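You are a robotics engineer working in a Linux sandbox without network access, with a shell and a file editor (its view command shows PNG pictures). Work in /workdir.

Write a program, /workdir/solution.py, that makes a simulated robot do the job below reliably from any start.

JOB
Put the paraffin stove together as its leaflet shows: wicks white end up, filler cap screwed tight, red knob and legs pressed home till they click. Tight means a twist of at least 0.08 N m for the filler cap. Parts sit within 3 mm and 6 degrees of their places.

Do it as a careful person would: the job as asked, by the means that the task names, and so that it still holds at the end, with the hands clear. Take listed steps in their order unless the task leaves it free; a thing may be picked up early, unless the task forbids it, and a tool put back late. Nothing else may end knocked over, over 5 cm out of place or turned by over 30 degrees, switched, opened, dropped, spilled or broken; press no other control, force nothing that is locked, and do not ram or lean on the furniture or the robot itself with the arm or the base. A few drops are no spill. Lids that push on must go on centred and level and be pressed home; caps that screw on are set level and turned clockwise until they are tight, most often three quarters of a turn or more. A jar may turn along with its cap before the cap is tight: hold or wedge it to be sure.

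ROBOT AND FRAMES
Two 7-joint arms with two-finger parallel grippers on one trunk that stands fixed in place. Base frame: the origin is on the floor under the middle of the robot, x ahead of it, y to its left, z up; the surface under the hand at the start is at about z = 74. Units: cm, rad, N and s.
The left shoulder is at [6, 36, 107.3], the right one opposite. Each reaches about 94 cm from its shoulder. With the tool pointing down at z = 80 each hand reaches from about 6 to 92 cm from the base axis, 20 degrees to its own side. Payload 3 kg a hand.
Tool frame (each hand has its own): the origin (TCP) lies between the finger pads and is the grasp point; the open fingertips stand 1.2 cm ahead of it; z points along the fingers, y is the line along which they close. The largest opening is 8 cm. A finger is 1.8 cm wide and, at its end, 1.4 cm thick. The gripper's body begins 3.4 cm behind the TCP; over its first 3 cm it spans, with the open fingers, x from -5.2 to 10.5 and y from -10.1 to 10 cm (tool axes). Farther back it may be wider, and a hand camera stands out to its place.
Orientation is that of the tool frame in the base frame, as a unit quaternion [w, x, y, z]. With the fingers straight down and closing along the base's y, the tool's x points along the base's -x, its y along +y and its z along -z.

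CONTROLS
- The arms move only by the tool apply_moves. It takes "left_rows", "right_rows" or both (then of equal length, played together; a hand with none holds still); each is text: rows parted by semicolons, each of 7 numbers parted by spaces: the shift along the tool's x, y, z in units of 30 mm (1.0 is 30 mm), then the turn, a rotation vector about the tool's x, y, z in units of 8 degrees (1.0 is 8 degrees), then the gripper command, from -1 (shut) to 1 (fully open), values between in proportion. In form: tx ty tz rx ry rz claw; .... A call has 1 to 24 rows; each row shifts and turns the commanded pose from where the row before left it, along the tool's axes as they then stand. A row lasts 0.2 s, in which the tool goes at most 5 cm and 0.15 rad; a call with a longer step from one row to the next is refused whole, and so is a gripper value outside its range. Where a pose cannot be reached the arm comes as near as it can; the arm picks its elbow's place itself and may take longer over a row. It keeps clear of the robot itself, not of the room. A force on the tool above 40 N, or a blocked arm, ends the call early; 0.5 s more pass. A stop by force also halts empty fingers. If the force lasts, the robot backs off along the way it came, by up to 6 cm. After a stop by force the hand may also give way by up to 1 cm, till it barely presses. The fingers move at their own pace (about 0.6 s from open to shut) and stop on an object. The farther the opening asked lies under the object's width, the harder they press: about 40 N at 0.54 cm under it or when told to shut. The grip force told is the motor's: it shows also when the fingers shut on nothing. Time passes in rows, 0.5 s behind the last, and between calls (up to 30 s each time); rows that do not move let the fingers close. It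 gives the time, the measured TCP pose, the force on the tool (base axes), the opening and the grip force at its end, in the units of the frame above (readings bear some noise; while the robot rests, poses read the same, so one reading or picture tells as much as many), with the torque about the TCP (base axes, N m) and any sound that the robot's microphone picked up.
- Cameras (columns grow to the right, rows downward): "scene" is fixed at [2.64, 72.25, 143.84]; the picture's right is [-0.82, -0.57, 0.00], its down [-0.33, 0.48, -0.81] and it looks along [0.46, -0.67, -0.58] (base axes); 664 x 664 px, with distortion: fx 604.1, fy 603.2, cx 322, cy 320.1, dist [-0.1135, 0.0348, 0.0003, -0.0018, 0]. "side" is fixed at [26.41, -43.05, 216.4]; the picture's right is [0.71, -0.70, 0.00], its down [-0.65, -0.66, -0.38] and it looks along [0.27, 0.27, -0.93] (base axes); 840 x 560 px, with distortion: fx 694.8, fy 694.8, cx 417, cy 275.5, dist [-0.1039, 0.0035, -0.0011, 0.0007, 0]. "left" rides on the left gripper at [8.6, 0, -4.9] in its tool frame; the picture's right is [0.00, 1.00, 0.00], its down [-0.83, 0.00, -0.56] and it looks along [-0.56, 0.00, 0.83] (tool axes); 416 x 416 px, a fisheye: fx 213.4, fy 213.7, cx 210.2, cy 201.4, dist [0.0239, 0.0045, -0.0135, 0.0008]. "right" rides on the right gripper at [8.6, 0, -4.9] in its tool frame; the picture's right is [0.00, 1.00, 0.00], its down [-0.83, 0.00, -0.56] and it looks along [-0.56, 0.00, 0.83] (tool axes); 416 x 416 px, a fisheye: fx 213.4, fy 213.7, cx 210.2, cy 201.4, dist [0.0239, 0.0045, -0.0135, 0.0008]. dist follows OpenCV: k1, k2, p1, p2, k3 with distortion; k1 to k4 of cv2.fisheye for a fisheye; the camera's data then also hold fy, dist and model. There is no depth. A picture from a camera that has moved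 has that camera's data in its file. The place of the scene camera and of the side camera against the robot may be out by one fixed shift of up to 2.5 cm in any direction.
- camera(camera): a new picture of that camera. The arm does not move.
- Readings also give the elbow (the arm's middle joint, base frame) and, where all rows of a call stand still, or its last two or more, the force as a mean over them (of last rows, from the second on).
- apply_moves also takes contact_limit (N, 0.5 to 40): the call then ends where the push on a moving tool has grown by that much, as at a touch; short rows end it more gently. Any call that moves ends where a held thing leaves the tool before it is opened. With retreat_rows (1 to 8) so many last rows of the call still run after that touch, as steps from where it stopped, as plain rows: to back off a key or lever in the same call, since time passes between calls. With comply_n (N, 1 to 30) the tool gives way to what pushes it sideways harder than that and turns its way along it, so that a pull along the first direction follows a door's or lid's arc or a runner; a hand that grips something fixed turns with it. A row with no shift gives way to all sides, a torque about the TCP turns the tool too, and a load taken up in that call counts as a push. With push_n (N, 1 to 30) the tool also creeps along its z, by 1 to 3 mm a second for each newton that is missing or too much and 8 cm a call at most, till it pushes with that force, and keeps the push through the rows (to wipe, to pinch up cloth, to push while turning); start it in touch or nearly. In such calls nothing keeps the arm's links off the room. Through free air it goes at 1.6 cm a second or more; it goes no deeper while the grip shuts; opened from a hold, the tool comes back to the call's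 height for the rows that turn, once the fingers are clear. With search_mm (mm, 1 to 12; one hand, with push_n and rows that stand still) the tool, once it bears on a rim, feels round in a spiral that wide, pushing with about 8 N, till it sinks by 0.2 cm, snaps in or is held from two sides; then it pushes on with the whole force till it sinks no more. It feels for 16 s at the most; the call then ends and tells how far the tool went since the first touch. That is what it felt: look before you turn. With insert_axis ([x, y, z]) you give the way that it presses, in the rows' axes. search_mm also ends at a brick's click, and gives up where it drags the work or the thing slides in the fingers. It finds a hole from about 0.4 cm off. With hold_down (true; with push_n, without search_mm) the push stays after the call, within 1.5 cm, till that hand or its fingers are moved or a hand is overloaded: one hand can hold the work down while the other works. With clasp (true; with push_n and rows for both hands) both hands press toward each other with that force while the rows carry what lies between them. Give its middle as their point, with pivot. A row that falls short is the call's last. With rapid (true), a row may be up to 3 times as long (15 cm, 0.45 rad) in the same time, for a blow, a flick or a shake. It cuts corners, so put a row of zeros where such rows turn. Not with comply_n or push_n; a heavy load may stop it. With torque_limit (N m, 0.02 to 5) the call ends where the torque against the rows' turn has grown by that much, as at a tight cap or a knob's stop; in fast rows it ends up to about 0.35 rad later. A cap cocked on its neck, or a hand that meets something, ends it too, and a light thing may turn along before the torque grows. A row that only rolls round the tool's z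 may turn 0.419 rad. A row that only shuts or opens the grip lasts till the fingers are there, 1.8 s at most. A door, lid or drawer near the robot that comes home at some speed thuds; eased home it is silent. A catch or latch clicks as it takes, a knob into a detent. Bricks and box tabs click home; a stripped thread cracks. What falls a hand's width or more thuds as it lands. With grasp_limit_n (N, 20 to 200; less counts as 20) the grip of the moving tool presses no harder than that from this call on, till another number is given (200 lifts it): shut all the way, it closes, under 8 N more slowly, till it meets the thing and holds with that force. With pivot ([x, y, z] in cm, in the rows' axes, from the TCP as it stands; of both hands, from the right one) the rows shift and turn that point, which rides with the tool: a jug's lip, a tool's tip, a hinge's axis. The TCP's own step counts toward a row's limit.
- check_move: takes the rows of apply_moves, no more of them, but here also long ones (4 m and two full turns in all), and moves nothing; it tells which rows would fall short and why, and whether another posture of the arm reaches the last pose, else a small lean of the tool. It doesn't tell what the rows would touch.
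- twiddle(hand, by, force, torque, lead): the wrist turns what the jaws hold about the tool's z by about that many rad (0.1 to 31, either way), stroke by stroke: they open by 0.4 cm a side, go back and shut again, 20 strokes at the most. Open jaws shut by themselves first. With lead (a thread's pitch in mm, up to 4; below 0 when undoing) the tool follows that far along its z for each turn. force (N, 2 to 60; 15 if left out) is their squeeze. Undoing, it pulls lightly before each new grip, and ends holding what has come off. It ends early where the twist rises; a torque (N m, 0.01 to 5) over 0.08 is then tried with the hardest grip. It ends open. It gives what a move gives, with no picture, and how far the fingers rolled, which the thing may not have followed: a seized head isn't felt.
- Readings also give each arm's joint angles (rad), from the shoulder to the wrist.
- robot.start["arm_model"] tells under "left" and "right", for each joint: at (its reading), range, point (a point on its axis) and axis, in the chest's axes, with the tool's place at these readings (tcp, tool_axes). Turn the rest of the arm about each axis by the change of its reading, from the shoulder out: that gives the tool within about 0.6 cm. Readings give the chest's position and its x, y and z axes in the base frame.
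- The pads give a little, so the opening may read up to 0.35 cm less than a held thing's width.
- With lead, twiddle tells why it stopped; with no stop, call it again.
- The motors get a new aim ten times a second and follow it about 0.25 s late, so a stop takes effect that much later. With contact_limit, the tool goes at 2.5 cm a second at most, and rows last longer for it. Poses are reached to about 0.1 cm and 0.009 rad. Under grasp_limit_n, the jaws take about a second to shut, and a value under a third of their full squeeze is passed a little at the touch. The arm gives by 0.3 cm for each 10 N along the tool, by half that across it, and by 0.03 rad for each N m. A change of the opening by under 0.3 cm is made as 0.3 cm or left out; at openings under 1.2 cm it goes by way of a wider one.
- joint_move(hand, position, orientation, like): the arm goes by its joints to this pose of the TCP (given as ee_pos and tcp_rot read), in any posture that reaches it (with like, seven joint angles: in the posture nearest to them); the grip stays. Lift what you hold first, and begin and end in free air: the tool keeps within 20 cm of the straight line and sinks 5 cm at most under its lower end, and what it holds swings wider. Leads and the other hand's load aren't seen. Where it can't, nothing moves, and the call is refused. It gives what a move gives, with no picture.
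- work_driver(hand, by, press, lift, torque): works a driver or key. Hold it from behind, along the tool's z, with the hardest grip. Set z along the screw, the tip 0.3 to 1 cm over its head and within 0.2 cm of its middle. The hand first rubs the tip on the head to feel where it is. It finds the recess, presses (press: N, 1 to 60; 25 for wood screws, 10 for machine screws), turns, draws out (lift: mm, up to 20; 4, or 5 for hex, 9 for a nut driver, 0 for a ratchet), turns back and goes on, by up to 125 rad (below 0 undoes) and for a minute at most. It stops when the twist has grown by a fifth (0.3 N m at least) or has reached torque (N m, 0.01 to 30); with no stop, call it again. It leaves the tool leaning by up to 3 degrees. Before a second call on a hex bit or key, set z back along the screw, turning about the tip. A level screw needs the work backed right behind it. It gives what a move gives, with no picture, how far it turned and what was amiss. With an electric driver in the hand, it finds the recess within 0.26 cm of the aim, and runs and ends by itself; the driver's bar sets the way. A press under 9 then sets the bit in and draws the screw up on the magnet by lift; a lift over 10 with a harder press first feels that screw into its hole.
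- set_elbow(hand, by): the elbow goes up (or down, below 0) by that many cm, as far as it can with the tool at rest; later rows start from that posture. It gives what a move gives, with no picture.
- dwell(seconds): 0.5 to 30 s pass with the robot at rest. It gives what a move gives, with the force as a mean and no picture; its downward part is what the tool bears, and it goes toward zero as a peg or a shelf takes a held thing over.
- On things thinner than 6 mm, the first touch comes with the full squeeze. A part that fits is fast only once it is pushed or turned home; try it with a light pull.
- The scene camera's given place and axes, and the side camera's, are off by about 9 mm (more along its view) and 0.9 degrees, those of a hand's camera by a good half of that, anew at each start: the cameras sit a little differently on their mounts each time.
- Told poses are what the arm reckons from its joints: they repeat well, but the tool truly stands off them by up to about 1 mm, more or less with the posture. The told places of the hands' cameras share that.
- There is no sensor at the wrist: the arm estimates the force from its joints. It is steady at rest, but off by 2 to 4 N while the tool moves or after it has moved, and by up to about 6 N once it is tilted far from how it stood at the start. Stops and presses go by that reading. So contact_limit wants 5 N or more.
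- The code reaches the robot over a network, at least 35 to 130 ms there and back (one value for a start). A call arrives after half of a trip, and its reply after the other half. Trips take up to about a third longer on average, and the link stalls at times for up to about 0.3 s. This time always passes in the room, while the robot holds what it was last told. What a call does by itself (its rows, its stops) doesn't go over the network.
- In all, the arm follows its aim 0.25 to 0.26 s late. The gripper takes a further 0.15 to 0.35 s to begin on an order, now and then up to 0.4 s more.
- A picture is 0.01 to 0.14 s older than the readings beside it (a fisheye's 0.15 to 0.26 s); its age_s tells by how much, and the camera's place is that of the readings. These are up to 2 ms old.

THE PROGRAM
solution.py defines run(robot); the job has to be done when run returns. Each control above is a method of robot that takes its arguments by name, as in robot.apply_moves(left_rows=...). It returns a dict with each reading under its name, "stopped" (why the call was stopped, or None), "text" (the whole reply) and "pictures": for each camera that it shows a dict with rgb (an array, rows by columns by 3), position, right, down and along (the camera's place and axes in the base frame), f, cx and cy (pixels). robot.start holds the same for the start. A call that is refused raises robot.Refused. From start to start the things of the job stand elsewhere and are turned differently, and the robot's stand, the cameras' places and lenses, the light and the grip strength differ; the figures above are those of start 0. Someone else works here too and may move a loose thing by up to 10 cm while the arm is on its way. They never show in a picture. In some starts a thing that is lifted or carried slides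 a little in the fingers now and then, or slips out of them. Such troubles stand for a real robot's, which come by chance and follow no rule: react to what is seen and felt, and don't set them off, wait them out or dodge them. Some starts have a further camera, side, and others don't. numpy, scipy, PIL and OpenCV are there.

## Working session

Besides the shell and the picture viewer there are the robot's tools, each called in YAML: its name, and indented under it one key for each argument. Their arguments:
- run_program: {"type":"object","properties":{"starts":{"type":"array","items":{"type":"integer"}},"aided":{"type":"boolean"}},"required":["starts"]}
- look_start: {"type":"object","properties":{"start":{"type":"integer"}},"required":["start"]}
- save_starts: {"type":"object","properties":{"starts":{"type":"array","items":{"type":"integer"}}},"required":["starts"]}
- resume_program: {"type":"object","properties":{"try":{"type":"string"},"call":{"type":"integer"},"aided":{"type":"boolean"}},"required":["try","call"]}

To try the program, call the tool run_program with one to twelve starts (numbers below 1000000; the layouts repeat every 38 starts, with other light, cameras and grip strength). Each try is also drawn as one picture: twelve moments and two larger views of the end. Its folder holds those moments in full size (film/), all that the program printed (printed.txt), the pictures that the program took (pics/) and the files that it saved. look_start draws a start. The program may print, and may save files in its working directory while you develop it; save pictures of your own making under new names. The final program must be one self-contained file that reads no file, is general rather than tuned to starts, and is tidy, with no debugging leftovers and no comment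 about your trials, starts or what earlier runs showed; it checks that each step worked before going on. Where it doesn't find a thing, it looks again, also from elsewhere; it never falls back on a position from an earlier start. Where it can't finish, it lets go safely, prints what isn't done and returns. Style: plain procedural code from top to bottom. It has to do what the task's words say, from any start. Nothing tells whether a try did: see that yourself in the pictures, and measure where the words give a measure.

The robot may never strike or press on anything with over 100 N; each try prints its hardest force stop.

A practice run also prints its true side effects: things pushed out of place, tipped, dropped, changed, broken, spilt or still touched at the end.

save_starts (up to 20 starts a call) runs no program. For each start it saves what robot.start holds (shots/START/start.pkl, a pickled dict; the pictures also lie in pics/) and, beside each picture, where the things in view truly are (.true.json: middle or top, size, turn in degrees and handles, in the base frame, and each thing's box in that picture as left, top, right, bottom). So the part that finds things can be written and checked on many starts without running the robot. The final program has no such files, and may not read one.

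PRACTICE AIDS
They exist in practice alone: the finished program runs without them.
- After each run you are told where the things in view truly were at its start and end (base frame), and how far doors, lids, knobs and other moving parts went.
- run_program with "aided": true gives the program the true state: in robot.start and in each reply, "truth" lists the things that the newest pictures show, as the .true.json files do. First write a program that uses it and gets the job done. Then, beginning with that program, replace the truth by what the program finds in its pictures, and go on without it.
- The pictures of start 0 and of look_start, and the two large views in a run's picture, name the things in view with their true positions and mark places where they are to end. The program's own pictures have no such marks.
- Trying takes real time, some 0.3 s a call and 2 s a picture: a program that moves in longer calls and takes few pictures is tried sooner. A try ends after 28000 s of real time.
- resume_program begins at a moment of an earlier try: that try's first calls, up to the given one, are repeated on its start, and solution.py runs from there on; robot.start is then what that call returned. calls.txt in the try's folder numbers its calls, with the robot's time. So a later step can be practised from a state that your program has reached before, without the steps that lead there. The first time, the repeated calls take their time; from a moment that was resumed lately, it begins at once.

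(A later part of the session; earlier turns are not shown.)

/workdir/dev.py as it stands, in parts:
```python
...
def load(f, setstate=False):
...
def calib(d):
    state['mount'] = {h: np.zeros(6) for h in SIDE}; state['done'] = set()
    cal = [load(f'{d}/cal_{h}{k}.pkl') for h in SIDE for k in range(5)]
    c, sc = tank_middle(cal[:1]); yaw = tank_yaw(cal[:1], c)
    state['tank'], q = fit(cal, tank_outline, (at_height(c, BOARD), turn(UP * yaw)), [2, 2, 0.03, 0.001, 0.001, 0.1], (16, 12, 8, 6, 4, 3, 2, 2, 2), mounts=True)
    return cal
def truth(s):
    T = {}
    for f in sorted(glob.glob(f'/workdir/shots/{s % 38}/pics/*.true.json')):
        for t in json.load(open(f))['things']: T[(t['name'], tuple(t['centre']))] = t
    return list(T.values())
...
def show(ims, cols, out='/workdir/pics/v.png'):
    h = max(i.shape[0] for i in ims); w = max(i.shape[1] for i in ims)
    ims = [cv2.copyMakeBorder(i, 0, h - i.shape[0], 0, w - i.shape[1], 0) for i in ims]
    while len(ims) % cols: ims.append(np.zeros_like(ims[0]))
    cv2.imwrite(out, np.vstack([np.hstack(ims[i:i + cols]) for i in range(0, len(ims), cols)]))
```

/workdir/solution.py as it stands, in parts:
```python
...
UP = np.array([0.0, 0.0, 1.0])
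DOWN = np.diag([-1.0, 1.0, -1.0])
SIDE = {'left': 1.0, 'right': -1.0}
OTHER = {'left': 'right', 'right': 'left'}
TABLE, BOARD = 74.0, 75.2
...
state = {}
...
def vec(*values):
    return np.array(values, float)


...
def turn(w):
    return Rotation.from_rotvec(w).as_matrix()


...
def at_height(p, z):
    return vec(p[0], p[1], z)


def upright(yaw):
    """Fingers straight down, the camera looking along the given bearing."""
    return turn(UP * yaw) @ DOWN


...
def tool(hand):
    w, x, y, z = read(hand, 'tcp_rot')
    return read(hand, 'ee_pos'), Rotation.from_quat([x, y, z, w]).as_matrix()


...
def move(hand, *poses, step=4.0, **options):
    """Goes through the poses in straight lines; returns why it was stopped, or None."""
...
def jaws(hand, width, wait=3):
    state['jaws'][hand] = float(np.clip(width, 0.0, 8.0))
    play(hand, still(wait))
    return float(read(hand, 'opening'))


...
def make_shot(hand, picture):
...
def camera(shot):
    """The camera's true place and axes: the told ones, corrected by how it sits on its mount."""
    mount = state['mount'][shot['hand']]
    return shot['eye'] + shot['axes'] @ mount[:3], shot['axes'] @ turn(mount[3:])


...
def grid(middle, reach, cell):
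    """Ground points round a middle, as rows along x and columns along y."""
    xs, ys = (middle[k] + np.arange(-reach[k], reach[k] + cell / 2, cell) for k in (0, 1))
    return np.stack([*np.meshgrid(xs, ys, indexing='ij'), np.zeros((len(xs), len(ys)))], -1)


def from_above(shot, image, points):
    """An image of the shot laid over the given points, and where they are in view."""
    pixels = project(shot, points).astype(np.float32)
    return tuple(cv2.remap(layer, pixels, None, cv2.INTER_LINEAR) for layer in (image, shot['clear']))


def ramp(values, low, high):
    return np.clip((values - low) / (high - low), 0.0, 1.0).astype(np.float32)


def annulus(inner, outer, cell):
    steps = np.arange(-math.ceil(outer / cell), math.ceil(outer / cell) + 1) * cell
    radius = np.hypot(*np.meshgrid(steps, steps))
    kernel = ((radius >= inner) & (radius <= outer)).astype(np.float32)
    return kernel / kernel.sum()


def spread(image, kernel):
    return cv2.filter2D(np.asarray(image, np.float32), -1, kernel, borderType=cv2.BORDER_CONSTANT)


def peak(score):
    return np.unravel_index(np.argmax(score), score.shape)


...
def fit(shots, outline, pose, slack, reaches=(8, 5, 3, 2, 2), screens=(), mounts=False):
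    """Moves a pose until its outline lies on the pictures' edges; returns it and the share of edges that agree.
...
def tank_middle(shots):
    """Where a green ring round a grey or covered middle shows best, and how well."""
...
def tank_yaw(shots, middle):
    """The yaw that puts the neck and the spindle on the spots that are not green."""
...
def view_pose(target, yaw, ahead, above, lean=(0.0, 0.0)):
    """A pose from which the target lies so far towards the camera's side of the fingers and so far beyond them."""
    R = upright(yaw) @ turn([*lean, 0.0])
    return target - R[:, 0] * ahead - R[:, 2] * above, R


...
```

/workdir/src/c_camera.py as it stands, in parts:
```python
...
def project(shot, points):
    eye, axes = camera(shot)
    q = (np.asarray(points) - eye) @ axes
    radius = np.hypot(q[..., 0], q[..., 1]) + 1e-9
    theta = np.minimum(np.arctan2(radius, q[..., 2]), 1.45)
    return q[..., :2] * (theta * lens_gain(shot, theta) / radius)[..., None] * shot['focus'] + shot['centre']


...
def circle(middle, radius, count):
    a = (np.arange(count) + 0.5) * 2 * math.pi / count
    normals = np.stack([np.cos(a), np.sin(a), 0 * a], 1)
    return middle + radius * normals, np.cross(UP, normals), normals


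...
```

View /workdir/pics/v.png

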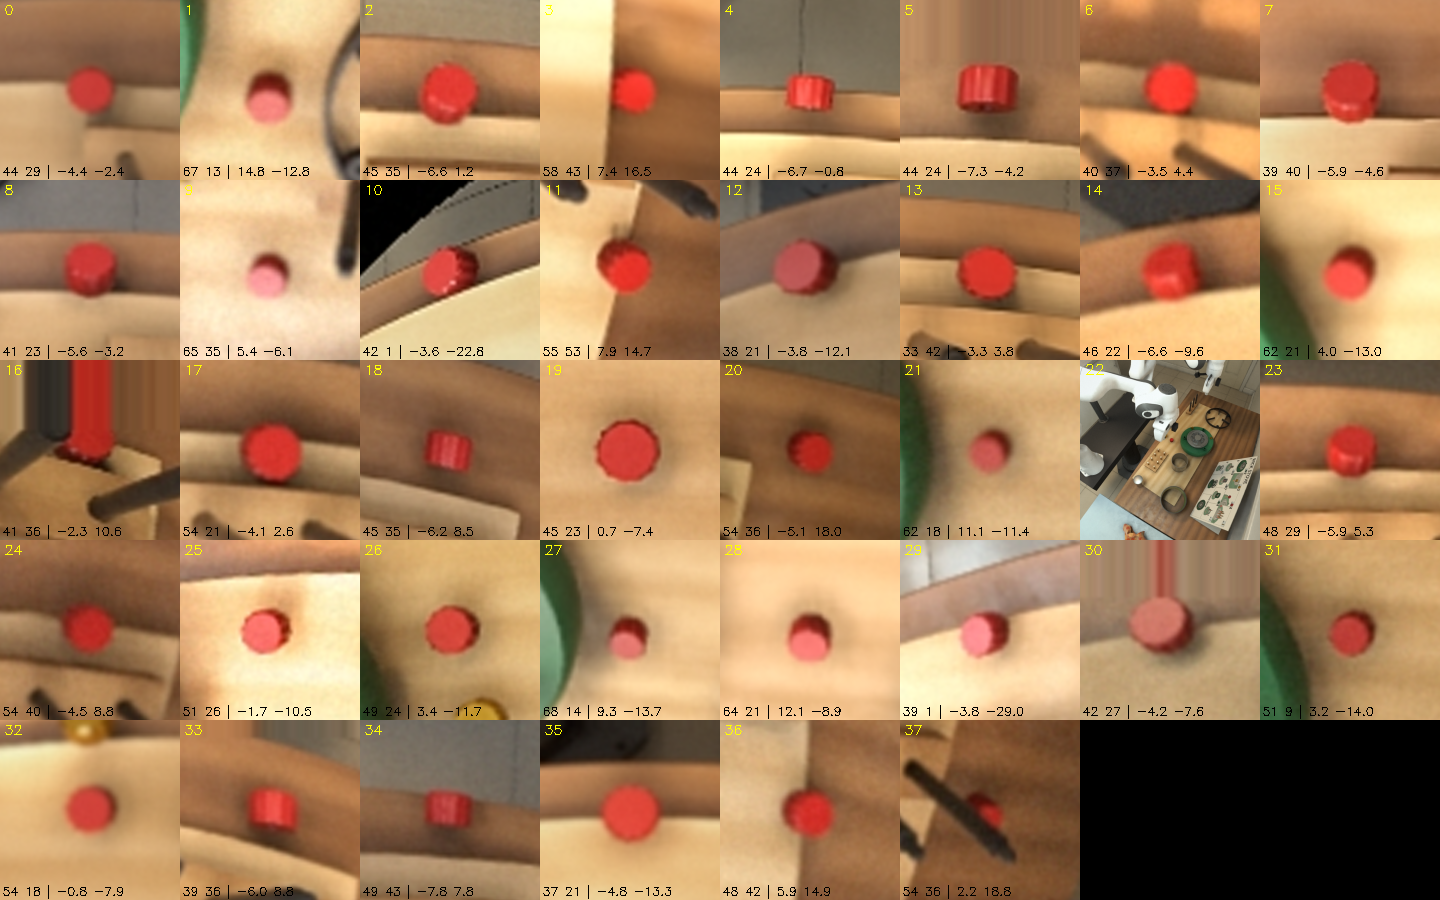

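```bash
cd /workdir
cat > src/dbg.py <<'E'
import pickle, time
np.set_printoptions(precision=2, suppress=True, linewidth=160)
def keep(shot, name, extra=None):
    s = {k: v for k, v in shot.items() if k not in ('maps', 'clear', 'rgb')}
    s['mount'] = dict(state['mount']); s['tank'] = state.get('tank'); s['done'] = set(state['done']); s['extra'] = extra
    pickle.dump(s, open(name + '.pkl', 'wb')); return shot
def look(hand):
    r = state['robot'].camera(camera=hand); s = make_shot(hand, r['pictures'][hand])
    s['raw'] = np.array(r['pictures'][hand]['rgb']); s['truth'] = r.get('truth')
    return s
def begin(robot):
    state.update(robot=robot, reading=robot.start, jaws={'left': 8.0, 'right': 8.0}, done=set(), mount={h: np.zeros(6) for h in SIDE})
def quickcal(robot):
    shots = [make_shot(h, robot.start['pictures'][h]) for h in SIDE]
    c, score = tank_middle(shots)
    c = at_height(c, BOARD + 7)
    cal = []
    for hand in ('right', 'left'):
        o = OTHER[hand]; s = SIDE[hand]
        move(o, (at_height(tool(o)[0], 103), DOWN), (vec(c[0] - 8, c[1] - 38 * s, 105), DOWN))
        for k, (yaw, ahead, above, lean) in enumerate([(0, 6, 13, (0, 0)), (-1.2 * s, 5, 8, (0, 0)), (0, 0, 8, (0, 0.4)), (1.0 * s, 5, 8, (0, 0)), (0, 3, 6, (0, 0))]):
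            move(hand, view_pose(c, yaw, ahead, above, lean))
            cal.append(keep(look(hand), 'cal_%s%d' % (hand, k)))
    c, sc = tank_middle(cal[:1]); yaw = tank_yaw(cal[:1], c)
    state['tank'], q = fit(cal, tank_outline, (at_height(c, BOARD), turn(UP * yaw)), [2, 2, 0.03, 0.001, 0.001, 0.1], (16, 12, 8, 6, 4, 3, 2, 2, 2), mounts=True)
    move('left', (at_height(c, 100), DOWN))
    pickle.dump((state['tank'], state['mount']), open('calib.pkl', 'wb'))
def extra_text(r):
    skip = ('time_s', 'left_', 'right_', 'chest', 'left joints', 'right joints')
    return ' | '.join(l for l in r['text'].split('\n') if not l.startswith(skip))[:260]
E
cat > src/e4.py <<'E'
def run(robot):
    begin(robot); quickcal(robot)
    move('left', (vec(60, 12, 100), DOWN))
    move('right', (vec(60, -22, 104), upright(math.pi / 2) @ turn([0, -0.9, 0])))
    keep(look('right'), 'hand0')
    move('left', (vec(60, 12, 100), upright(-math.pi / 2)))
    keep(look('right'), 'hand1')
    move('right', (vec(55, -35, 104), DOWN))
    R = upright(-math.pi / 2)
    jaws('left', 0)
    move('left', (vec(60, 76, 100), R))
    for z in (73.5, 69.6, 68, 66, 64, 62, 59):
        move('left', (vec(60, 74, z), R))
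        st = move('left', (vec(60, 58, z), R), step=0.7, contact_limit=6)
        print(z, tool('left')[0], bool(st))
        move('left', (vec(60, 74, z), R))
    move('left', (vec(60, 76, 100), R))
E
cat > build.sh <<'E'
#!/bin/bash
# build.sh [extra files in src]  -> solution.py
cd /workdir; cat src/[a-z]_*.py > solution.py; for f in "$@"; do cat src/$f.py >> solution.py; done; python3 -m py_compile solution.py
E
chmod +x build.sh; ./build.sh dbg e4
```

```text
(no output)
```

run_program:
  starts: [14]

```text
start 14: the program ran to its end; ended at 112 s after 53 calls; force stops 0; side effects: none; picture: runs/007_start14/film.png
truly, at the start (base frame, cm): stove tank middle [61.0, 3.2, 79.1], turned -90.0 degrees; wick middle [52.2, -14.4, 77.5], turned -90.0 degrees; wick middle [52.2, -18.4, 77.5], turned -90.0 degrees; wick middle [52.2, -22.4, 77.5], turned -90.0 degrees; wick middle [52.3, -26.4, 77.5], turned -90.0 degrees; wick middle [57.2, -14.4, 77.5], turned -90.0 degrees; wick middle [57.2, -18.4, 77.5], turned -90.0 degrees; wick middle [57.2, -22.4, 77.5], turned -90.0 degrees; heat shield middle [77.4, -32.5, 80.0], turned -114.0 degrees; wick middle [57.3, -26.4, 77.5], turned -90.0 degrees; inner flame sleeve middle [58.7, -36.5, 79.5], turned -172.0 degrees; outer flame sleeve middle [74.7, -15.2, 79.3], turned -90.0 degrees; pan support middle [68.8, 29.4, 76.6], turned -13.0 degrees; stove leg middle [52.3, 36.6, 81.5], turned -90.0 degrees; stove leg middle [52.3, 31.1, 81.5], turned -90.0 degrees; filler cap middle [62.5, 47.7, 75.5], turned -1.0 degrees
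truly, at the end (base frame, cm): stove tank middle [61.0, 3.2, 79.1], turned -90.0 degrees; wick middle [52.2, -14.4, 77.5], turned -90.0 degrees; wick middle [52.2, -18.4, 77.5], turned -90.0 degrees; wick middle [52.2, -22.4, 77.5], turned -90.0 degrees; wick middle [52.3, -26.4, 77.5], turned -90.0 degrees; wick middle [57.2, -14.4, 77.5], turned -90.0 degrees; wick middle [57.2, -18.4, 77.5], turned -90.0 degrees; wick middle [57.2, -22.4, 77.5], turned -90.0 degrees; heat shield middle [77.4, -32.5, 80.0], turned -114.0 degrees; wick middle [57.3, -26.4, 77.5], turned -90.0 degrees; inner flame sleeve middle [58.7, -36.5, 79.5], turned -172.0 degrees; outer flame sleeve middle [74.7, -15.2, 79.3], turned -90.0 degrees; pan support middle [68.8, 29.4, 76.6], turned -13.0 degrees; stove leg middle [52.3, 36.6, 81.5], turned -90.0 degrees; stove leg middle [52.3, 31.1, 81.5], turned -90.0 degrees; filler cap middle [62.5, 47.7, 75.5], turned -1.0 degrees
73.5 [59.86 62.31 73.47] True
69.6 [60.   63.27 69.61] True
68 [60.02 66.62 67.99] True
66 [60.06 66.61 66.05] True
64 [60.04 66.64 64.05] True
62 [59.9  66.12 61.96] True
59 [60.05 66.11 59.01] True
```

```bash
cd /workdir; python3 -c "
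from dev import *
ims=[]
for n in ('hand0','hand1'):
    s=load(f'runs/007_start14/{n}.pkl'); state['mount']=pickle.load(open('runs/007_start14/calib.pkl','rb'))[1]
    g=np.arange(-16,16,0.04); X,Z=np.meshgrid(60+g,110-g); P=np.stack([X,np.full_like(X,12.0),Z],-1)
    im=cv2.remap(s['raw'],project(s,P).astype(np.float32),None,cv2.INTER_CUBIC)[:,:,::-1].copy()
    for i in range(0,800,50): im[i,::5]=(0,0,255); im[::5,i]=(0,0,255)
    cv2.circle(im,(400,650),4,(255,0,0),-1); ims.append(im)
show(ims,2)"; ls runs/007_start14/film
```

```text
00_0s.png
01_14s.png
02_20s.png
03_34s.png
04_40s.png
05_54s.png
06_61s.png
07_75s.png
08_81s.png
09_94s.png
10_101s.png
11_112s.png
```

View /workdir/pics/v.png

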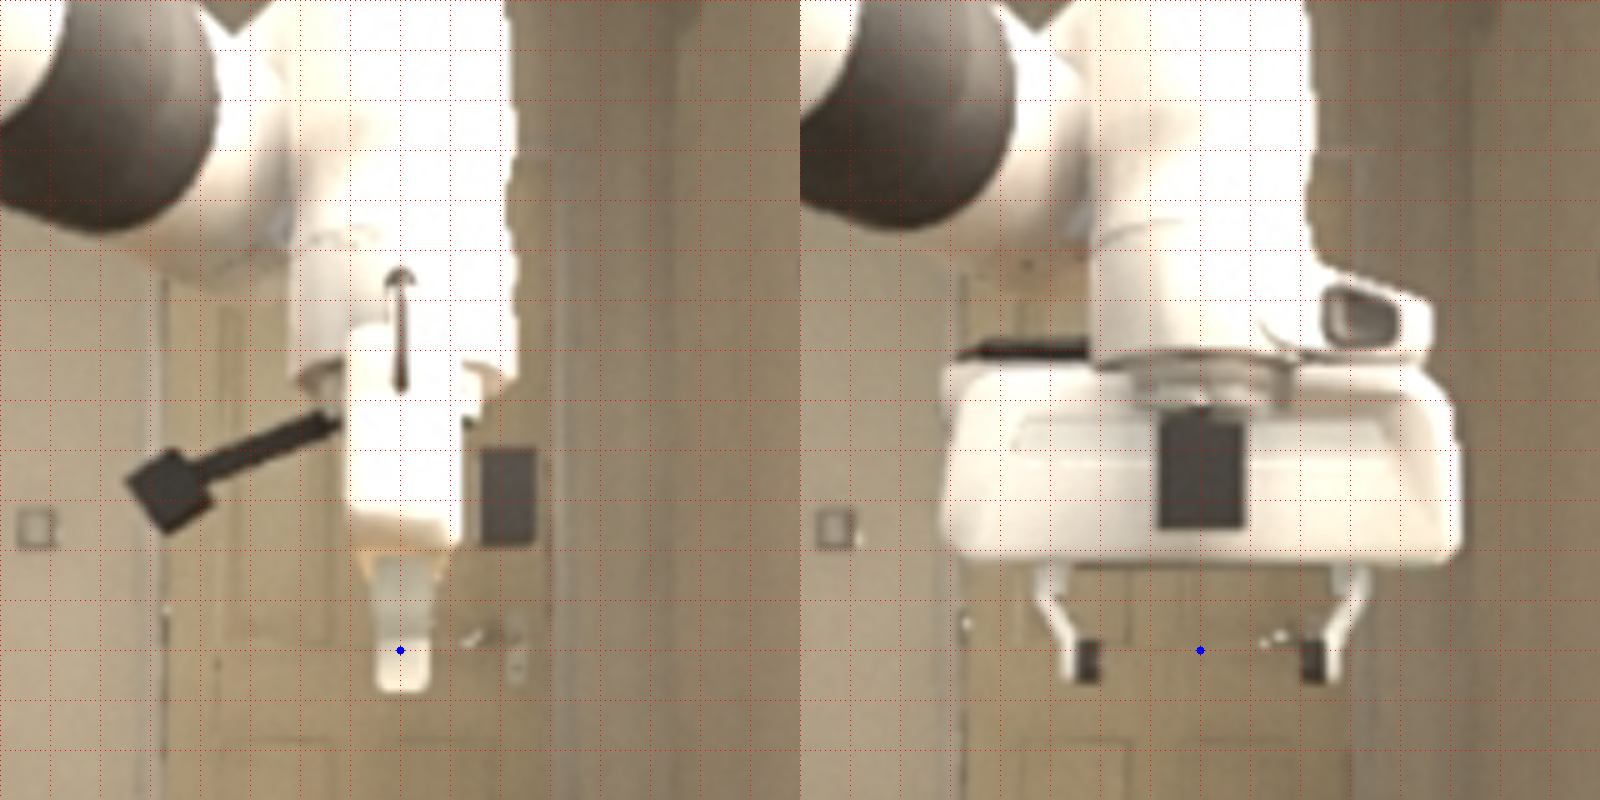

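```bash
cd /workdir
cat > src/e5.py <<'E'
def eye_pose(eye, yaw, lean=0.0):
    R = upright(yaw) @ turn([0, lean, 0])
    return eye - R @ vec(8.6, 0, -4.9), R
def run(robot):
    begin(robot); quickcal(robot)
    c = state['tank'][0]
    T = robot.start['truth']
    def true(n): return [np.array(t['centre']) for t in T if t['name'] == n]
    for hand in ('left', 'right'):
        s = SIDE[hand]; shots = []
        for k, (dx, dy) in enumerate([(-16, 16), (-12, 40), (6, 28)]):
            move(hand, eye_pose(vec(c[0] + dx, c[1] + s * dy, 106), 0, 0.3))
            shots.append(keep(look(hand), 'sv_%s%d' % (hand, k)))
        if hand == 'left':
            pts = grid((c[0] - 5, c[1] + 22), (28, 30), 0.3) + UP * 76.5
            m = sum(spread(np.prod(from_above(sh, ramp(sh['maps']['red'], 0.6, 1.0), pts), 0), annulus(0, 1.2, 0.3)) for sh in shots)
            legs = true('stove leg')
            items = [('knob', pts[peak(m)], 96), ('cap', true('filler cap')[0], 96), ('legs', max(legs, key=lambda v: v[1]), 99), ('pan', true('pan support')[0], 97)]
        else:
            items = [('wicks', np.mean(true('wick'), 0), 93), ('inner', true('inner flame sleeve')[0], 97), ('outer', true('outer flame sleeve')[0], 98), ('shield', true('heat shield')[0], 100)]
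        for name, p, z in items:
            for k, (dx, dy) in enumerate([(-1, 0), (-8, 7), (-8, -7)]):
                move(hand, eye_pose(vec(p[0] + dx, p[1] + dy, z), 0, 0.15))
                keep(look(hand), '%s%d' % (name, k), p)
        move(hand, (at_height(tool(hand)[0], 103), DOWN), (vec(c[0] - 8, c[1] + 38 * s, 105), DOWN))
E
./build.sh dbg e5
```

```text
(no output)
```

run_program:
  starts: [0,4,5,8,13,14,16,18,20,23,9,28]
  aided: true

```text
start 0: the program ran to its end; ended at 95 s after 85 calls; force stops 0; side effects: none; picture: runs/008_start0/film.png
truly, at the start (base frame, cm): stove tank middle [68.9, 7.3, 79.1], turned -3.0 degrees; wick middle [46.1, -14.4, 77.5], turned -93.0 degrees; wick middle [45.9, -18.4, 77.5], turned -93.0 degrees; wick middle [45.7, -22.4, 77.5], turned -93.0 degrees; wick middle [45.5, -26.4, 77.5], turned -93.0 degrees; wick middle [51.1, -14.6, 77.5], turned -93.0 degrees; wick middle [50.9, -18.6, 77.5], turned -93.0 degrees; wick middle [50.7, -22.6, 77.5], turned -93.0 degrees; heat shield middle [60.5, -33.1, 80.0], turned -178.0 degrees; wick middle [50.5, -26.6, 77.5], turned -93.0 degrees; inner flame sleeve middle [79.2, -31.7, 76.8], turned -96.0 degrees; outer flame sleeve middle [68.5, -16.5, 79.3], turned -93.0 degrees; pan support middle [69.6, 34.3, 76.6], turned -21.0 degrees; stove leg middle [48.9, 36.5, 81.5], turned -93.0 degrees; stove leg middle [48.7, 31.0, 81.5], turned -93.0 degrees; filler cap middle [43.4, 36.3, 75.6], turned 132.0 degrees
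truly, at the end (base frame, cm): stove tank middle [68.9, 7.3, 79.1], turned -3.0 degrees; wick middle [46.1, -14.4, 77.5], turned -93.0 degrees; wick middle [45.9, -18.4, 77.5], turned -93.0 degrees; wick middle [45.7, -22.4, 77.5], turned -93.0 degrees; wick middle [45.5, -26.4, 77.5], turned -93.0 degrees; wick middle [51.1, -14.6, 77.5], turned -93.0 degrees; wick middle [50.9, -18.6, 77.5], turned -93.0 degrees; wick middle [50.7, -22.6, 77.5], turned -93.0 degrees; heat shield middle [60.5, -33.1, 80.0], turned -178.0 degrees; wick middle [50.5, -26.6, 77.5], turned -93.0 degrees; inner flame sleeve middle [79.2, -31.7, 76.8], turned -96.0 degrees; outer flame sleeve middle [68.5, -16.5, 79.3], turned -93.0 degrees; pan support middle [69.6, 34.3, 76.6], turned -21.0 degrees; stove leg middle [48.9, 36.5, 81.5], turned -93.0 degrees; stove leg middle [48.7, 31.0, 81.5], turned -93.0 degrees; filler cap middle [43.4, 36.3, 75.6], turned 132.0 degrees

start 4: the program ran to its end; ended at 96 s after 85 calls; force stops 0; side effects: none; picture: runs/008_start4/film.png
truly, at the start (base frame, cm): stove tank middle [59.1, -3.7, 79.1], turned -91.0 degrees; wick middle [49.9, -21.1, 77.5], turned -91.0 degrees; wick middle [49.8, -25.1, 77.5], turned -91.0 degrees; wick middle [49.8, -29.1, 77.5], turned -91.0 degrees; wick middle [49.7, -33.1, 77.5], turned -91.0 degrees; wick middle [54.9, -21.2, 77.5], turned -91.0 degrees; wick middle [54.8, -25.2, 77.5], turned -91.0 degrees; wick middle [54.8, -29.2, 77.5], turned -91.0 degrees; heat shield middle [77.0, -44.0, 79.6], turned -166.0 degrees; wick middle [54.7, -33.2, 77.5], turned -91.0 degrees; inner flame sleeve middle [50.8, -45.2, 79.5], turned -85.0 degrees; outer flame sleeve middle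 [72.4, -22.4, 79.3], turned -91.0 degrees; pan support middle [65.4, 22.6, 76.6], turned 84.0 degrees; stove leg middle [51.1, 29.9, 81.5], turned -91.0 degrees; stove leg middle [51.1, 24.4, 81.5], turned -91.0 degrees; filler cap middle [47.2, 13.3, 76.1], turned -103.0 degrees
truly, at the end (base frame, cm): stove tank middle [59.1, -3.7, 79.1], turned -91.0 degrees; wick middle [49.9, -21.1, 77.5], turned -91.0 degrees; wick middle [49.8, -25.1, 77.5], turned -91.0 degrees; wick middle [49.8, -29.1, 77.5], turned -91.0 degrees; wick middle [49.7, -33.1, 77.5], turned -91.0 degrees; wick middle [54.9, -21.2, 77.5], turned -91.0 degrees; wick middle [54.8, -25.2, 77.5], turned -91.0 degrees; wick middle [54.8, -29.2, 77.5], turned -91.0 degrees; heat shield middle [77.0, -44.0, 79.6], turned -166.0 degrees; wick middle [54.7, -33.2, 77.5], turned -91.0 degrees; inner flame sleeve middle [50.8, -45.2, 79.5], turned -85.0 degrees; outer flame sleeve middle [72.4, -22.4, 79.3], turned -91.0 degrees; pan support middle [65.4, 22.6, 76.6], turned 84.0 degrees; stove leg middle [51.1, 29.9, 81.5], turned -91.0 degrees; stove leg middle [51.1, 24.4, 81.5], turned -91.0 degrees; filler cap middle [47.2, 13.3, 76.1], turned -103.0 degrees

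start 5: the program ran to its end; ended at 96 s after 85 calls; force stops 0; side effects: none; picture: runs/008_start5/film.png
truly, at the start (base frame, cm): stove tank middle [69.4, -0.6, 79.1], turned 176.0 degrees; wick middle [46.7, -17.0, 77.5], turned -95.0 degrees; wick middle [46.3, -21.0, 77.5], turned -95.0 degrees; wick middle [46.0, -25.0, 77.5], turned -95.0 degrees; wick middle [45.6, -29.0, 77.5], turned -95.0 degrees; wick middle [51.7, -17.5, 77.5], turned -95.0 degrees; wick middle [51.3, -21.5, 77.5], turned -95.0 degrees; wick middle [50.9, -25.5, 77.5], turned -95.0 degrees; heat shield middle [64.3, -42.2, 80.0], turned 22.0 degrees; wick middle [50.6, -29.5, 77.5], turned -95.0 degrees; inner flame sleeve middle [49.7, -36.2, 79.5], turned -113.0 degrees; outer flame sleeve middle [64.0, -23.0, 79.3], turned 22.0 degrees; pan support middle [76.1, 30.6, 76.6], turned 52.0 degrees; stove leg middle [52.0, 33.7, 81.5], turned -95.0 degrees; stove leg middle [51.5, 28.2, 81.5], turned -95.0 degrees; filler cap middle [53.1, 24.0, 76.1], turned -85.0 degrees
truly, at the end (base frame, cm): stove tank middle [69.4, -0.6, 79.1], turned 176.0 degrees; wick middle [46.7, -17.0, 77.5], turned -95.0 degrees; wick middle [46.3, -21.0, 77.5], turned -95.0 degrees; wick middle [46.0, -25.0, 77.5], turned -95.0 degrees; wick middle [45.6, -29.0, 77.5], turned -95.0 degrees; wick middle [51.7, -17.5, 77.5], turned -95.0 degrees; wick middle [51.3, -21.5, 77.5], turned -95.0 degrees; wick middle [50.9, -25.5, 77.5], turned -95.0 degrees; heat shield middle [64.3, -42.2, 80.0], turned 22.0 degrees; wick middle [50.6, -29.5, 77.5], turned -95.0 degrees; inner flame sleeve middle [49.7, -36.2, 79.5], turned -113.0 degrees; outer flame sleeve middle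 [64.0, -23.0, 79.3], turned 22.0 degrees; pan support middle [76.1, 30.6, 76.6], turned 52.0 degrees; stove leg middle [52.0, 33.7, 81.5], turned -95.0 degrees; stove leg middle [51.5, 28.2, 81.5], turned -95.0 degrees; filler cap middle [53.1, 24.0, 76.1], turned -85.0 degrees

start 8: the program ran to its end; ended at 93 s after 85 calls; force stops 0; side effects: none; picture: runs/008_start8/film.png
truly, at the start (base frame, cm): stove tank middle [54.7, -1.9, 79.1], turned -91.0 degrees; wick middle [45.3, -19.2, 77.5], turned -91.0 degrees; wick middle [45.2, -23.2, 77.5], turned -91.0 degrees; wick middle [45.2, -27.2, 77.5], turned -91.0 degrees; wick middle [45.1, -31.2, 77.5], turned -91.0 degrees; wick middle [50.3, -19.4, 77.5], turned -91.0 degrees; wick middle [50.2, -23.4, 77.5], turned -91.0 degrees; wick middle [50.2, -27.3, 77.5], turned -91.0 degrees; heat shield middle [63.2, -37.0, 80.0], turned -17.0 degrees; wick middle [50.1, -31.3, 77.5], turned -91.0 degrees; inner flame sleeve middle [42.1, -37.7, 79.5], turned -158.0 degrees; outer flame sleeve middle [76.2, -5.2, 79.1], turned -20.0 degrees; pan support middle [64.1, 38.2, 76.6], turned -146.0 degrees; stove leg middle [46.9, 31.7, 81.5], turned -91.0 degrees; stove leg middle [46.8, 26.2, 81.5], turned -91.0 degrees; filler cap middle [43.4, 14.8, 76.1], turned 41.0 degrees
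truly, at the end (base frame, cm): stove tank middle [54.7, -1.9, 79.1], turned -91.0 degrees; wick middle [45.3, -19.2, 77.5], turned -91.0 degrees; wick middle [45.2, -23.2, 77.5], turned -91.0 degrees; wick middle [45.2, -27.2, 77.5], turned -91.0 degrees; wick middle [45.1, -31.2, 77.5], turned -91.0 degrees; wick middle [50.3, -19.4, 77.5], turned -91.0 degrees; wick middle [50.2, -23.4, 77.5], turned -91.0 degrees; wick middle [50.2, -27.3, 77.5], turned -91.0 degrees; heat shield middle [63.2, -37.0, 80.0], turned -17.0 degrees; wick middle [50.1, -31.3, 77.5], turned -91.0 degrees; inner flame sleeve middle [42.1, -37.7, 79.5], turned -158.0 degrees; outer flame sleeve middle [76.2, -5.2, 79.1], turned -20.0 degrees; pan support middle [64.1, 38.2, 76.6], turned -146.0 degrees; stove leg middle [46.9, 31.7, 81.5], turned -91.0 degrees; stove leg middle [46.8, 26.2, 81.5], turned -91.0 degrees; filler cap middle [43.4, 14.8, 76.1], turned 41.0 degrees

start 13: the program ran to its end; ended at 95 s after 85 calls; force stops 0; side effects: none; picture: runs/008_start13/film.png
truly, at the start (base frame, cm): stove tank middle [44.9, 10.4, 79.1], turned -90.0 degrees; wick middle [35.8, -7.1, 77.5], turned -90.0 degrees; wick middle [35.8, -11.1, 77.5], turned -90.0 degrees; wick middle [35.8, -15.1, 77.5], turned -90.0 degrees; wick middle [35.7, -19.1, 77.5], turned -90.0 degrees; wick middle [40.8, -7.1, 77.5], turned -90.0 degrees; wick middle [40.8, -11.1, 77.5], turned -90.0 degrees; wick middle [40.8, -15.1, 77.5], turned -90.0 degrees; heat shield middle [61.8, -32.3, 79.5], turned -48.0 degrees; wick middle [40.7, -19.1, 77.5], turned -90.0 degrees; inner flame sleeve middle [40.5, -25.1, 79.5], turned 162.0 degrees; outer flame sleeve middle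 [50.3, -11.5, 79.3], turned 23.0 degrees; pan support middle [60.1, 46.3, 76.5], turned 106.0 degrees; stove leg middle [36.6, 43.9, 81.5], turned -90.0 degrees; stove leg middle [36.5, 38.4, 81.5], turned -90.0 degrees; filler cap middle [35.6, 27.0, 76.1], turned -120.0 degrees
truly, at the end (base frame, cm): stove tank middle [44.9, 10.4, 79.1], turned -90.0 degrees; wick middle [35.8, -7.1, 77.5], turned -90.0 degrees; wick middle [35.8, -11.1, 77.5], turned -90.0 degrees; wick middle [35.8, -15.1, 77.5], turned -90.0 degrees; wick middle [35.7, -19.1, 77.5], turned -90.0 degrees; wick middle [40.8, -7.1, 77.5], turned -90.0 degrees; wick middle [40.8, -11.1, 77.5], turned -90.0 degrees; wick middle [40.8, -15.1, 77.5], turned -90.0 degrees; heat shield middle [61.8, -32.3, 79.5], turned -48.0 degrees; wick middle [40.7, -19.1, 77.5], turned -90.0 degrees; inner flame sleeve middle [40.5, -25.1, 79.5], turned 162.0 degrees; outer flame sleeve middle [50.3, -11.5, 79.3], turned 23.0 degrees; pan support middle [60.1, 46.3, 76.5], turned 106.0 degrees; stove leg middle [36.6, 43.9, 81.5], turned -90.0 degrees; stove leg middle [36.5, 38.4, 81.5], turned -90.0 degrees; filler cap middle [35.6, 27.0, 76.1], turned -120.0 degrees

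start 14: the program ran to its end; ended at 104 s after 85 calls; force stops 0; side effects: none; picture: runs/008_start14/film.png
truly, at the start (base frame, cm): stove tank middle [61.0, 3.2, 79.1], turned -90.0 degrees; wick middle [52.2, -14.4, 77.5], turned -90.0 degrees; wick middle [52.2, -18.4, 77.5], turned -90.0 degrees; wick middle [52.2, -22.4, 77.5], turned -90.0 degrees; wick middle [52.3, -26.4, 77.5], turned -90.0 degrees; wick middle [57.2, -14.4, 77.5], turned -90.0 degrees; wick middle [57.2, -18.4, 77.5], turned -90.0 degrees; wick middle [57.2, -22.4, 77.5], turned -90.0 degrees; heat shield middle [77.4, -32.5, 80.0], turned -114.0 degrees; wick middle [57.3, -26.4, 77.5], turned -90.0 degrees; inner flame sleeve middle [58.7, -36.5, 79.5], turned -172.0 degrees; outer flame sleeve middle [74.7, -15.2, 79.3], turned -90.0 degrees; pan support middle [68.8, 29.4, 76.6], turned -13.0 degrees; stove leg middle [52.3, 36.6, 81.5], turned -90.0 degrees; stove leg middle [52.3, 31.1, 81.5], turned -90.0 degrees; filler cap middle [62.5, 47.7, 75.5], turned -1.0 degrees
truly, at the end (base frame, cm): stove tank middle [61.0, 3.2, 79.1], turned -90.0 degrees; wick middle [52.2, -14.4, 77.5], turned -90.0 degrees; wick middle [52.2, -18.4, 77.5], turned -90.0 degrees; wick middle [52.2, -22.4, 77.5], turned -90.0 degrees; wick middle [52.3, -26.4, 77.5], turned -90.0 degrees; wick middle [57.2, -14.4, 77.5], turned -90.0 degrees; wick middle [57.2, -18.4, 77.5], turned -90.0 degrees; wick middle [57.2, -22.4, 77.5], turned -90.0 degrees; heat shield middle [77.4, -32.5, 80.0], turned -114.0 degrees; wick middle [57.3, -26.4, 77.5], turned -90.0 degrees; inner flame sleeve middle [58.7, -36.5, 79.5], turned -172.0 degrees; outer flame sleeve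 middle [74.7, -15.2, 79.3], turned -90.0 degrees; pan support middle [68.8, 29.4, 76.6], turned -13.0 degrees; stove leg middle [52.3, 36.6, 81.5], turned -90.0 degrees; stove leg middle [52.3, 31.1, 81.5], turned -90.0 degrees; filler cap middle [62.5, 47.7, 75.5], turned -1.0 degrees

start 16: the program ran to its end; ended at 102 s after 85 calls; force stops 0; side effects: none; picture: runs/008_start16/film.png
truly, at the start (base frame, cm): stove tank middle [50.6, -3.2, 79.1], turned -93.0 degrees; wick middle [40.6, -20.2, 77.5], turned -93.0 degrees; wick middle [40.4, -24.2, 77.5], turned -93.0 degrees; wick middle [40.2, -28.2, 77.5], turned -93.0 degrees; wick middle [40.0, -32.2, 77.5], turned -93.0 degrees; wick middle [45.6, -20.5, 77.5], turned -93.0 degrees; wick middle [45.4, -24.4, 77.5], turned -93.0 degrees; wick middle [45.2, -28.4, 77.5], turned -93.0 degrees; heat shield middle [64.0, -44.5, 79.7], turned 30.0 degrees; wick middle [45.0, -32.4, 77.5], turned -93.0 degrees; inner flame sleeve middle [46.6, -41.1, 79.5], turned 117.0 degrees; outer flame sleeve middle [63.1, -22.4, 79.3], turned -93.0 degrees; pan support middle [64.3, 30.0, 76.6], turned -68.0 degrees; stove leg middle [43.9, 30.7, 81.5], turned -93.0 degrees; stove leg middle [43.6, 25.2, 81.5], turned -93.0 degrees; filler cap middle [54.4, 12.4, 76.1], turned -47.0 degrees
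truly, at the end (base frame, cm): stove tank middle [50.6, -3.2, 79.1], turned -93.0 degrees; wick middle [40.6, -20.2, 77.5], turned -93.0 degrees; wick middle [40.4, -24.2, 77.5], turned -93.0 degrees; wick middle [40.2, -28.2, 77.5], turned -93.0 degrees; wick middle [40.0, -32.2, 77.5], turned -93.0 degrees; wick middle [45.6, -20.5, 77.5], turned -93.0 degrees; wick middle [45.4, -24.4, 77.5], turned -93.0 degrees; wick middle [45.2, -28.4, 77.5], turned -93.0 degrees; heat shield middle [64.0, -44.5, 79.7], turned 30.0 degrees; wick middle [45.0, -32.4, 77.5], turned -93.0 degrees; inner flame sleeve middle [46.6, -41.1, 79.5], turned 117.0 degrees; outer flame sleeve middle [63.1, -22.4, 79.3], turned -93.0 degrees; pan support middle [64.3, 30.0, 76.6], turned -68.0 degrees; stove leg middle [43.9, 30.7, 81.5], turned -93.0 degrees; stove leg middle [43.6, 25.2, 81.5], turned -93.0 degrees; filler cap middle [54.4, 12.4, 76.1], turned -47.0 degrees

start 18: the program ran to its end; ended at 100 s after 85 calls; force stops 0; side effects: none; picture: runs/008_start18/film.png
truly, at the start (base frame, cm): stove tank middle [58.4, -1.7, 79.1], turned -93.0 degrees; wick middle [48.5, -18.7, 77.5], turned -93.0 degrees; wick middle [48.3, -22.7, 77.5], turned -93.0 degrees; wick middle [48.1, -26.7, 77.5], turned -93.0 degrees; wick middle [47.9, -30.7, 77.5], turned -93.0 degrees; wick middle [53.5, -19.0, 77.5], turned -93.0 degrees; wick middle [53.3, -23.0, 77.5], turned -93.0 degrees; wick middle [53.1, -27.0, 77.5], turned -93.0 degrees; heat shield middle [69.6, -42.5, 80.0], turned 132.0 degrees; wick middle [52.9, -31.0, 77.5], turned -93.0 degrees; inner flame sleeve middle [54.8, -37.5, 79.5], turned 6.0 degrees; outer flame sleeve middle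 [70.9, -20.9, 79.3], turned -93.0 degrees; pan support middle [71.0, 35.3, 76.6], turned 26.0 degrees; stove leg middle [51.7, 32.2, 81.5], turned -93.0 degrees; stove leg middle [51.4, 26.7, 81.5], turned -93.0 degrees; filler cap middle [47.1, 27.6, 76.1], turned -100.0 degrees
truly, at the end (base frame, cm): stove tank middle [58.4, -1.7, 79.1], turned -93.0 degrees; wick middle [48.5, -18.7, 77.5], turned -93.0 degrees; wick middle [48.3, -22.7, 77.5], turned -93.0 degrees; wick middle [48.1, -26.7, 77.5], turned -93.0 degrees; wick middle [47.9, -30.7, 77.5], turned -93.0 degrees; wick middle [53.5, -19.0, 77.5], turned -93.0 degrees; wick middle [53.3, -23.0, 77.5], turned -93.0 degrees; wick middle [53.1, -27.0, 77.5], turned -93.0 degrees; heat shield middle [69.6, -42.5, 80.0], turned 132.0 degrees; wick middle [52.9, -31.0, 77.5], turned -93.0 degrees; inner flame sleeve middle [54.8, -37.5, 79.5], turned 6.0 degrees; outer flame sleeve middle [70.9, -20.9, 79.3], turned -93.0 degrees; pan support middle [71.0, 35.3, 76.6], turned 26.0 degrees; stove leg middle [51.7, 32.2, 81.5], turned -93.0 degrees; stove leg middle [51.4, 26.7, 81.5], turned -93.0 degrees; filler cap middle [47.1, 27.6, 76.1], turned -100.0 degrees

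start 20: the program ran to its end; ended at 100 s after 85 calls; force stops 0; side effects: none; picture: runs/008_start20/film.png
truly, at the start (base frame, cm): stove tank middle [65.5, -10.6, 79.1], turned -93.0 degrees; wick middle [55.5, -27.5, 77.5], turned -93.0 degrees; wick middle [55.3, -31.5, 77.5], turned -93.0 degrees; wick middle [55.1, -35.5, 77.5], turned -93.0 degrees; wick middle [54.9, -39.5, 77.5], turned -93.0 degrees; wick middle [60.5, -27.8, 77.5], turned -93.0 degrees; wick middle [60.3, -31.8, 77.5], turned -93.0 degrees; wick middle [60.1, -35.8, 77.5], turned -93.0 degrees; heat shield middle [77.9, -47.7, 80.0], turned -13.0 degrees; wick middle [59.9, -39.8, 77.5], turned -93.0 degrees; inner flame sleeve middle [52.2, -48.6, 79.5], turned -152.0 degrees; outer flame sleeve middle [86.1, -25.8, 79.1], turned 104.0 degrees; pan support middle [77.5, 19.8, 76.6], turned -76.0 degrees; stove leg middle [58.9, 23.3, 81.5], turned -93.0 degrees; stove leg middle [58.6, 17.9, 81.5], turned -93.0 degrees; filler cap middle [52.5, 10.0, 75.6], turned 176.0 degrees
truly, at the end (base frame, cm): stove tank middle [65.5, -10.6, 79.1], turned -93.0 degrees; wick middle [55.5, -27.5, 77.5], turned -93.0 degrees; wick middle [55.3, -31.5, 77.5], turned -93.0 degrees; wick middle [55.1, -35.5, 77.5], turned -93.0 degrees; wick middle [54.9, -39.5, 77.5], turned -93.0 degrees; wick middle [60.5, -27.8, 77.5], turned -93.0 degrees; wick middle [60.3, -31.8, 77.5], turned -93.0 degrees; wick middle [60.1, -35.8, 77.5], turned -93.0 degrees; heat shield middle [77.9, -47.7, 80.0], turned -13.0 degrees; wick middle [59.9, -39.8, 77.5], turned -93.0 degrees; inner flame sleeve middle [52.2, -48.6, 79.5], turned -152.0 degrees; outer flame sleeve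 middle [86.1, -25.8, 79.1], turned 104.0 degrees; pan support middle [77.5, 19.8, 76.6], turned -76.0 degrees; stove leg middle [58.9, 23.3, 81.5], turned -93.0 degrees; stove leg middle [58.6, 17.9, 81.5], turned -93.0 degrees; filler cap middle [52.5, 10.0, 75.6], turned 176.0 degrees

start 23: the program ran to its end; ended at 105 s after 85 calls; force stops 0; side effects: none; picture: runs/008_start23/film.png
truly, at the start (base frame, cm): stove tank middle [67.7, -1.8, 79.1], turned 84.0 degrees; wick middle [55.7, -22.3, 77.5], turned -87.0 degrees; wick middle [55.9, -26.3, 77.5], turned -87.0 degrees; wick middle [56.2, -30.3, 77.5], turned -87.0 degrees; wick middle [56.4, -34.3, 77.5], turned -87.0 degrees; wick middle [60.7, -22.0, 77.5], turned -87.0 degrees; wick middle [60.9, -26.0, 77.5], turned -87.0 degrees; wick middle [61.1, -30.0, 77.5], turned -87.0 degrees; heat shield middle [78.9, -45.4, 80.0], turned -175.0 degrees; wick middle [61.4, -34.0, 77.5], turned -87.0 degrees; inner flame sleeve middle [63.6, -53.8, 76.8], turned -174.0 degrees; outer flame sleeve middle [71.5, -27.1, 79.3], turned 18.0 degrees; pan support middle [71.9, 34.9, 76.6], turned -150.0 degrees; stove leg middle [53.2, 28.6, 81.5], turned -87.0 degrees; stove leg middle [53.5, 23.2, 81.5], turned -87.0 degrees; filler cap middle [70.7, 16.9, 76.1], turned -40.0 degrees
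truly, at the end (base frame, cm): stove tank middle [67.7, -1.8, 79.1], turned 84.0 degrees; wick middle [55.7, -22.3, 77.5], turned -87.0 degrees; wick middle [55.9, -26.3, 77.5], turned -87.0 degrees; wick middle [56.2, -30.3, 77.5], turned -87.0 degrees; wick middle [56.4, -34.3, 77.5], turned -87.0 degrees; wick middle [60.7, -22.0, 77.5], turned -87.0 degrees; wick middle [60.9, -26.0, 77.5], turned -87.0 degrees; wick middle [61.1, -30.0, 77.5], turned -87.0 degrees; heat shield middle [78.9, -45.4, 80.0], turned -175.0 degrees; wick middle [61.4, -34.0, 77.5], turned -87.0 degrees; inner flame sleeve middle [63.6, -53.8, 76.8], turned -174.0 degrees; outer flame sleeve middle [71.5, -27.1, 79.3], turned 18.0 degrees; pan support middle [71.9, 34.9, 76.6], turned -150.0 degrees; stove leg middle [53.2, 28.6, 81.5], turned -87.0 degrees; stove leg middle [53.5, 23.2, 81.5], turned -87.0 degrees; filler cap middle [70.7, 16.9, 76.1], turned -40.0 degrees

start 9: the program ran to its end; ended at 80 s after 85 calls; force stops 2, the hardest at 45 N; side effects: none; picture: runs/008_start9/film.png
truly, at the start (base frame, cm): stove tank middle [67.5, 12.5, 79.1], turned -92.0 degrees; wick middle [57.9, -4.7, 77.5], turned -92.0 degrees; wick middle [57.8, -8.7, 77.5], turned -92.0 degrees; wick middle [57.6, -12.7, 77.5], turned -92.0 degrees; wick middle [57.5, -16.7, 77.5], turned -92.0 degrees; wick middle [62.9, -4.9, 77.5], turned -92.0 degrees; wick middle [62.8, -8.9, 77.5], turned -92.0 degrees; wick middle [62.6, -12.9, 77.5], turned -92.0 degrees; heat shield middle [82.5, -22.9, 80.0], turned 68.0 degrees; wick middle [62.5, -16.9, 77.5], turned -92.0 degrees; inner flame sleeve middle [64.4, -37.2, 76.8], turned -6.0 degrees; outer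 flame sleeve middle [80.4, -6.5, 79.3], turned -92.0 degrees; pan support middle [85.5, 40.8, 76.6], turned -30.0 degrees; stove leg middle [60.2, 46.3, 81.5], turned -92.0 degrees; stove leg middle [60.0, 40.8, 81.5], turned -92.0 degrees; filler cap middle [58.1, 29.4, 76.1], turned -107.0 degrees
truly, at the end (base frame, cm): stove tank middle [67.5, 12.5, 79.1], turned -92.0 degrees; wick middle [57.9, -4.7, 77.5], turned -92.0 degrees; wick middle [57.8, -8.7, 77.5], turned -92.0 degrees; wick middle [57.6, -12.7, 77.5], turned -92.0 degrees; wick middle [57.5, -16.7, 77.5], turned -92.0 degrees; wick middle [62.9, -4.9, 77.5], turned -92.0 degrees; wick middle [62.8, -8.9, 77.5], turned -92.0 degrees; wick middle [62.6, -12.9, 77.5], turned -92.0 degrees; heat shield middle [82.5, -22.9, 80.0], turned 68.0 degrees; wick middle [62.5, -16.9, 77.5], turned -92.0 degrees; inner flame sleeve middle [64.4, -37.2, 76.8], turned -6.0 degrees; outer flame sleeve middle [80.4, -6.5, 79.3], turned -92.0 degrees; pan support middle [85.5, 40.8, 76.6], turned -30.0 degrees; stove leg middle [60.2, 46.3, 81.5], turned -92.0 degrees; stove leg middle [60.0, 40.8, 81.5], turned -92.0 degrees; filler cap middle [58.1, 29.4, 76.1], turned -107.0 degrees

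start 28: the program ran to its end; ended at 98 s after 85 calls; force stops 0; side effects: none; picture: runs/008_start28/film.png
truly, at the start (base frame, cm): stove tank middle [60.2, 1.9, 79.1], turned -91.0 degrees; wick middle [51.0, -15.5, 77.5], turned -91.0 degrees; wick middle [51.0, -19.5, 77.5], turned -91.0 degrees; wick middle [50.9, -23.5, 77.5], turned -91.0 degrees; wick middle [50.9, -27.5, 77.5], turned -91.0 degrees; wick middle [56.0, -15.5, 77.5], turned -91.0 degrees; wick middle [56.0, -19.5, 77.5], turned -91.0 degrees; wick middle [55.9, -23.5, 77.5], turned -91.0 degrees; heat shield middle [75.5, -37.6, 79.8], turned 165.0 degrees; wick middle [55.9, -27.5, 77.5], turned -91.0 degrees; inner flame sleeve middle [54.5, -36.5, 79.5], turned -128.0 degrees; outer flame sleeve middle [82.0, -4.0, 79.0], turned 80.0 degrees; pan support middle [72.4, 39.2, 76.6], turned -122.0 degrees; stove leg middle [52.1, 35.5, 81.5], turned -91.0 degrees; stove leg middle [52.0, 30.0, 81.5], turned -91.0 degrees; filler cap middle [54.7, 20.2, 76.1], turned 115.0 degrees
truly, at the end (base frame, cm): stove tank middle [60.2, 1.9, 79.1], turned -91.0 degrees; wick middle [51.0, -15.5, 77.5], turned -91.0 degrees; wick middle [51.0, -19.5, 77.5], turned -91.0 degrees; wick middle [50.9, -23.5, 77.5], turned -91.0 degrees; wick middle [50.9, -27.5, 77.5], turned -91.0 degrees; wick middle [56.0, -15.5, 77.5], turned -91.0 degrees; wick middle [56.0, -19.5, 77.5], turned -91.0 degrees; wick middle [55.9, -23.5, 77.5], turned -91.0 degrees; heat shield middle [75.5, -37.6, 79.8], turned 165.0 degrees; wick middle [55.9, -27.5, 77.5], turned -91.0 degrees; inner flame sleeve middle [54.5, -36.5, 79.5], turned -128.0 degrees; outer flame sleeve middle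 [82.0, -4.0, 79.0], turned 80.0 degrees; pan support middle [72.4, 39.2, 76.6], turned -122.0 degrees; stove leg middle [52.1, 35.5, 81.5], turned -91.0 degrees; stove leg middle [52.0, 30.0, 81.5], turned -91.0 degrees; filler cap middle [54.7, 20.2, 76.1], turned 115.0 degrees
```

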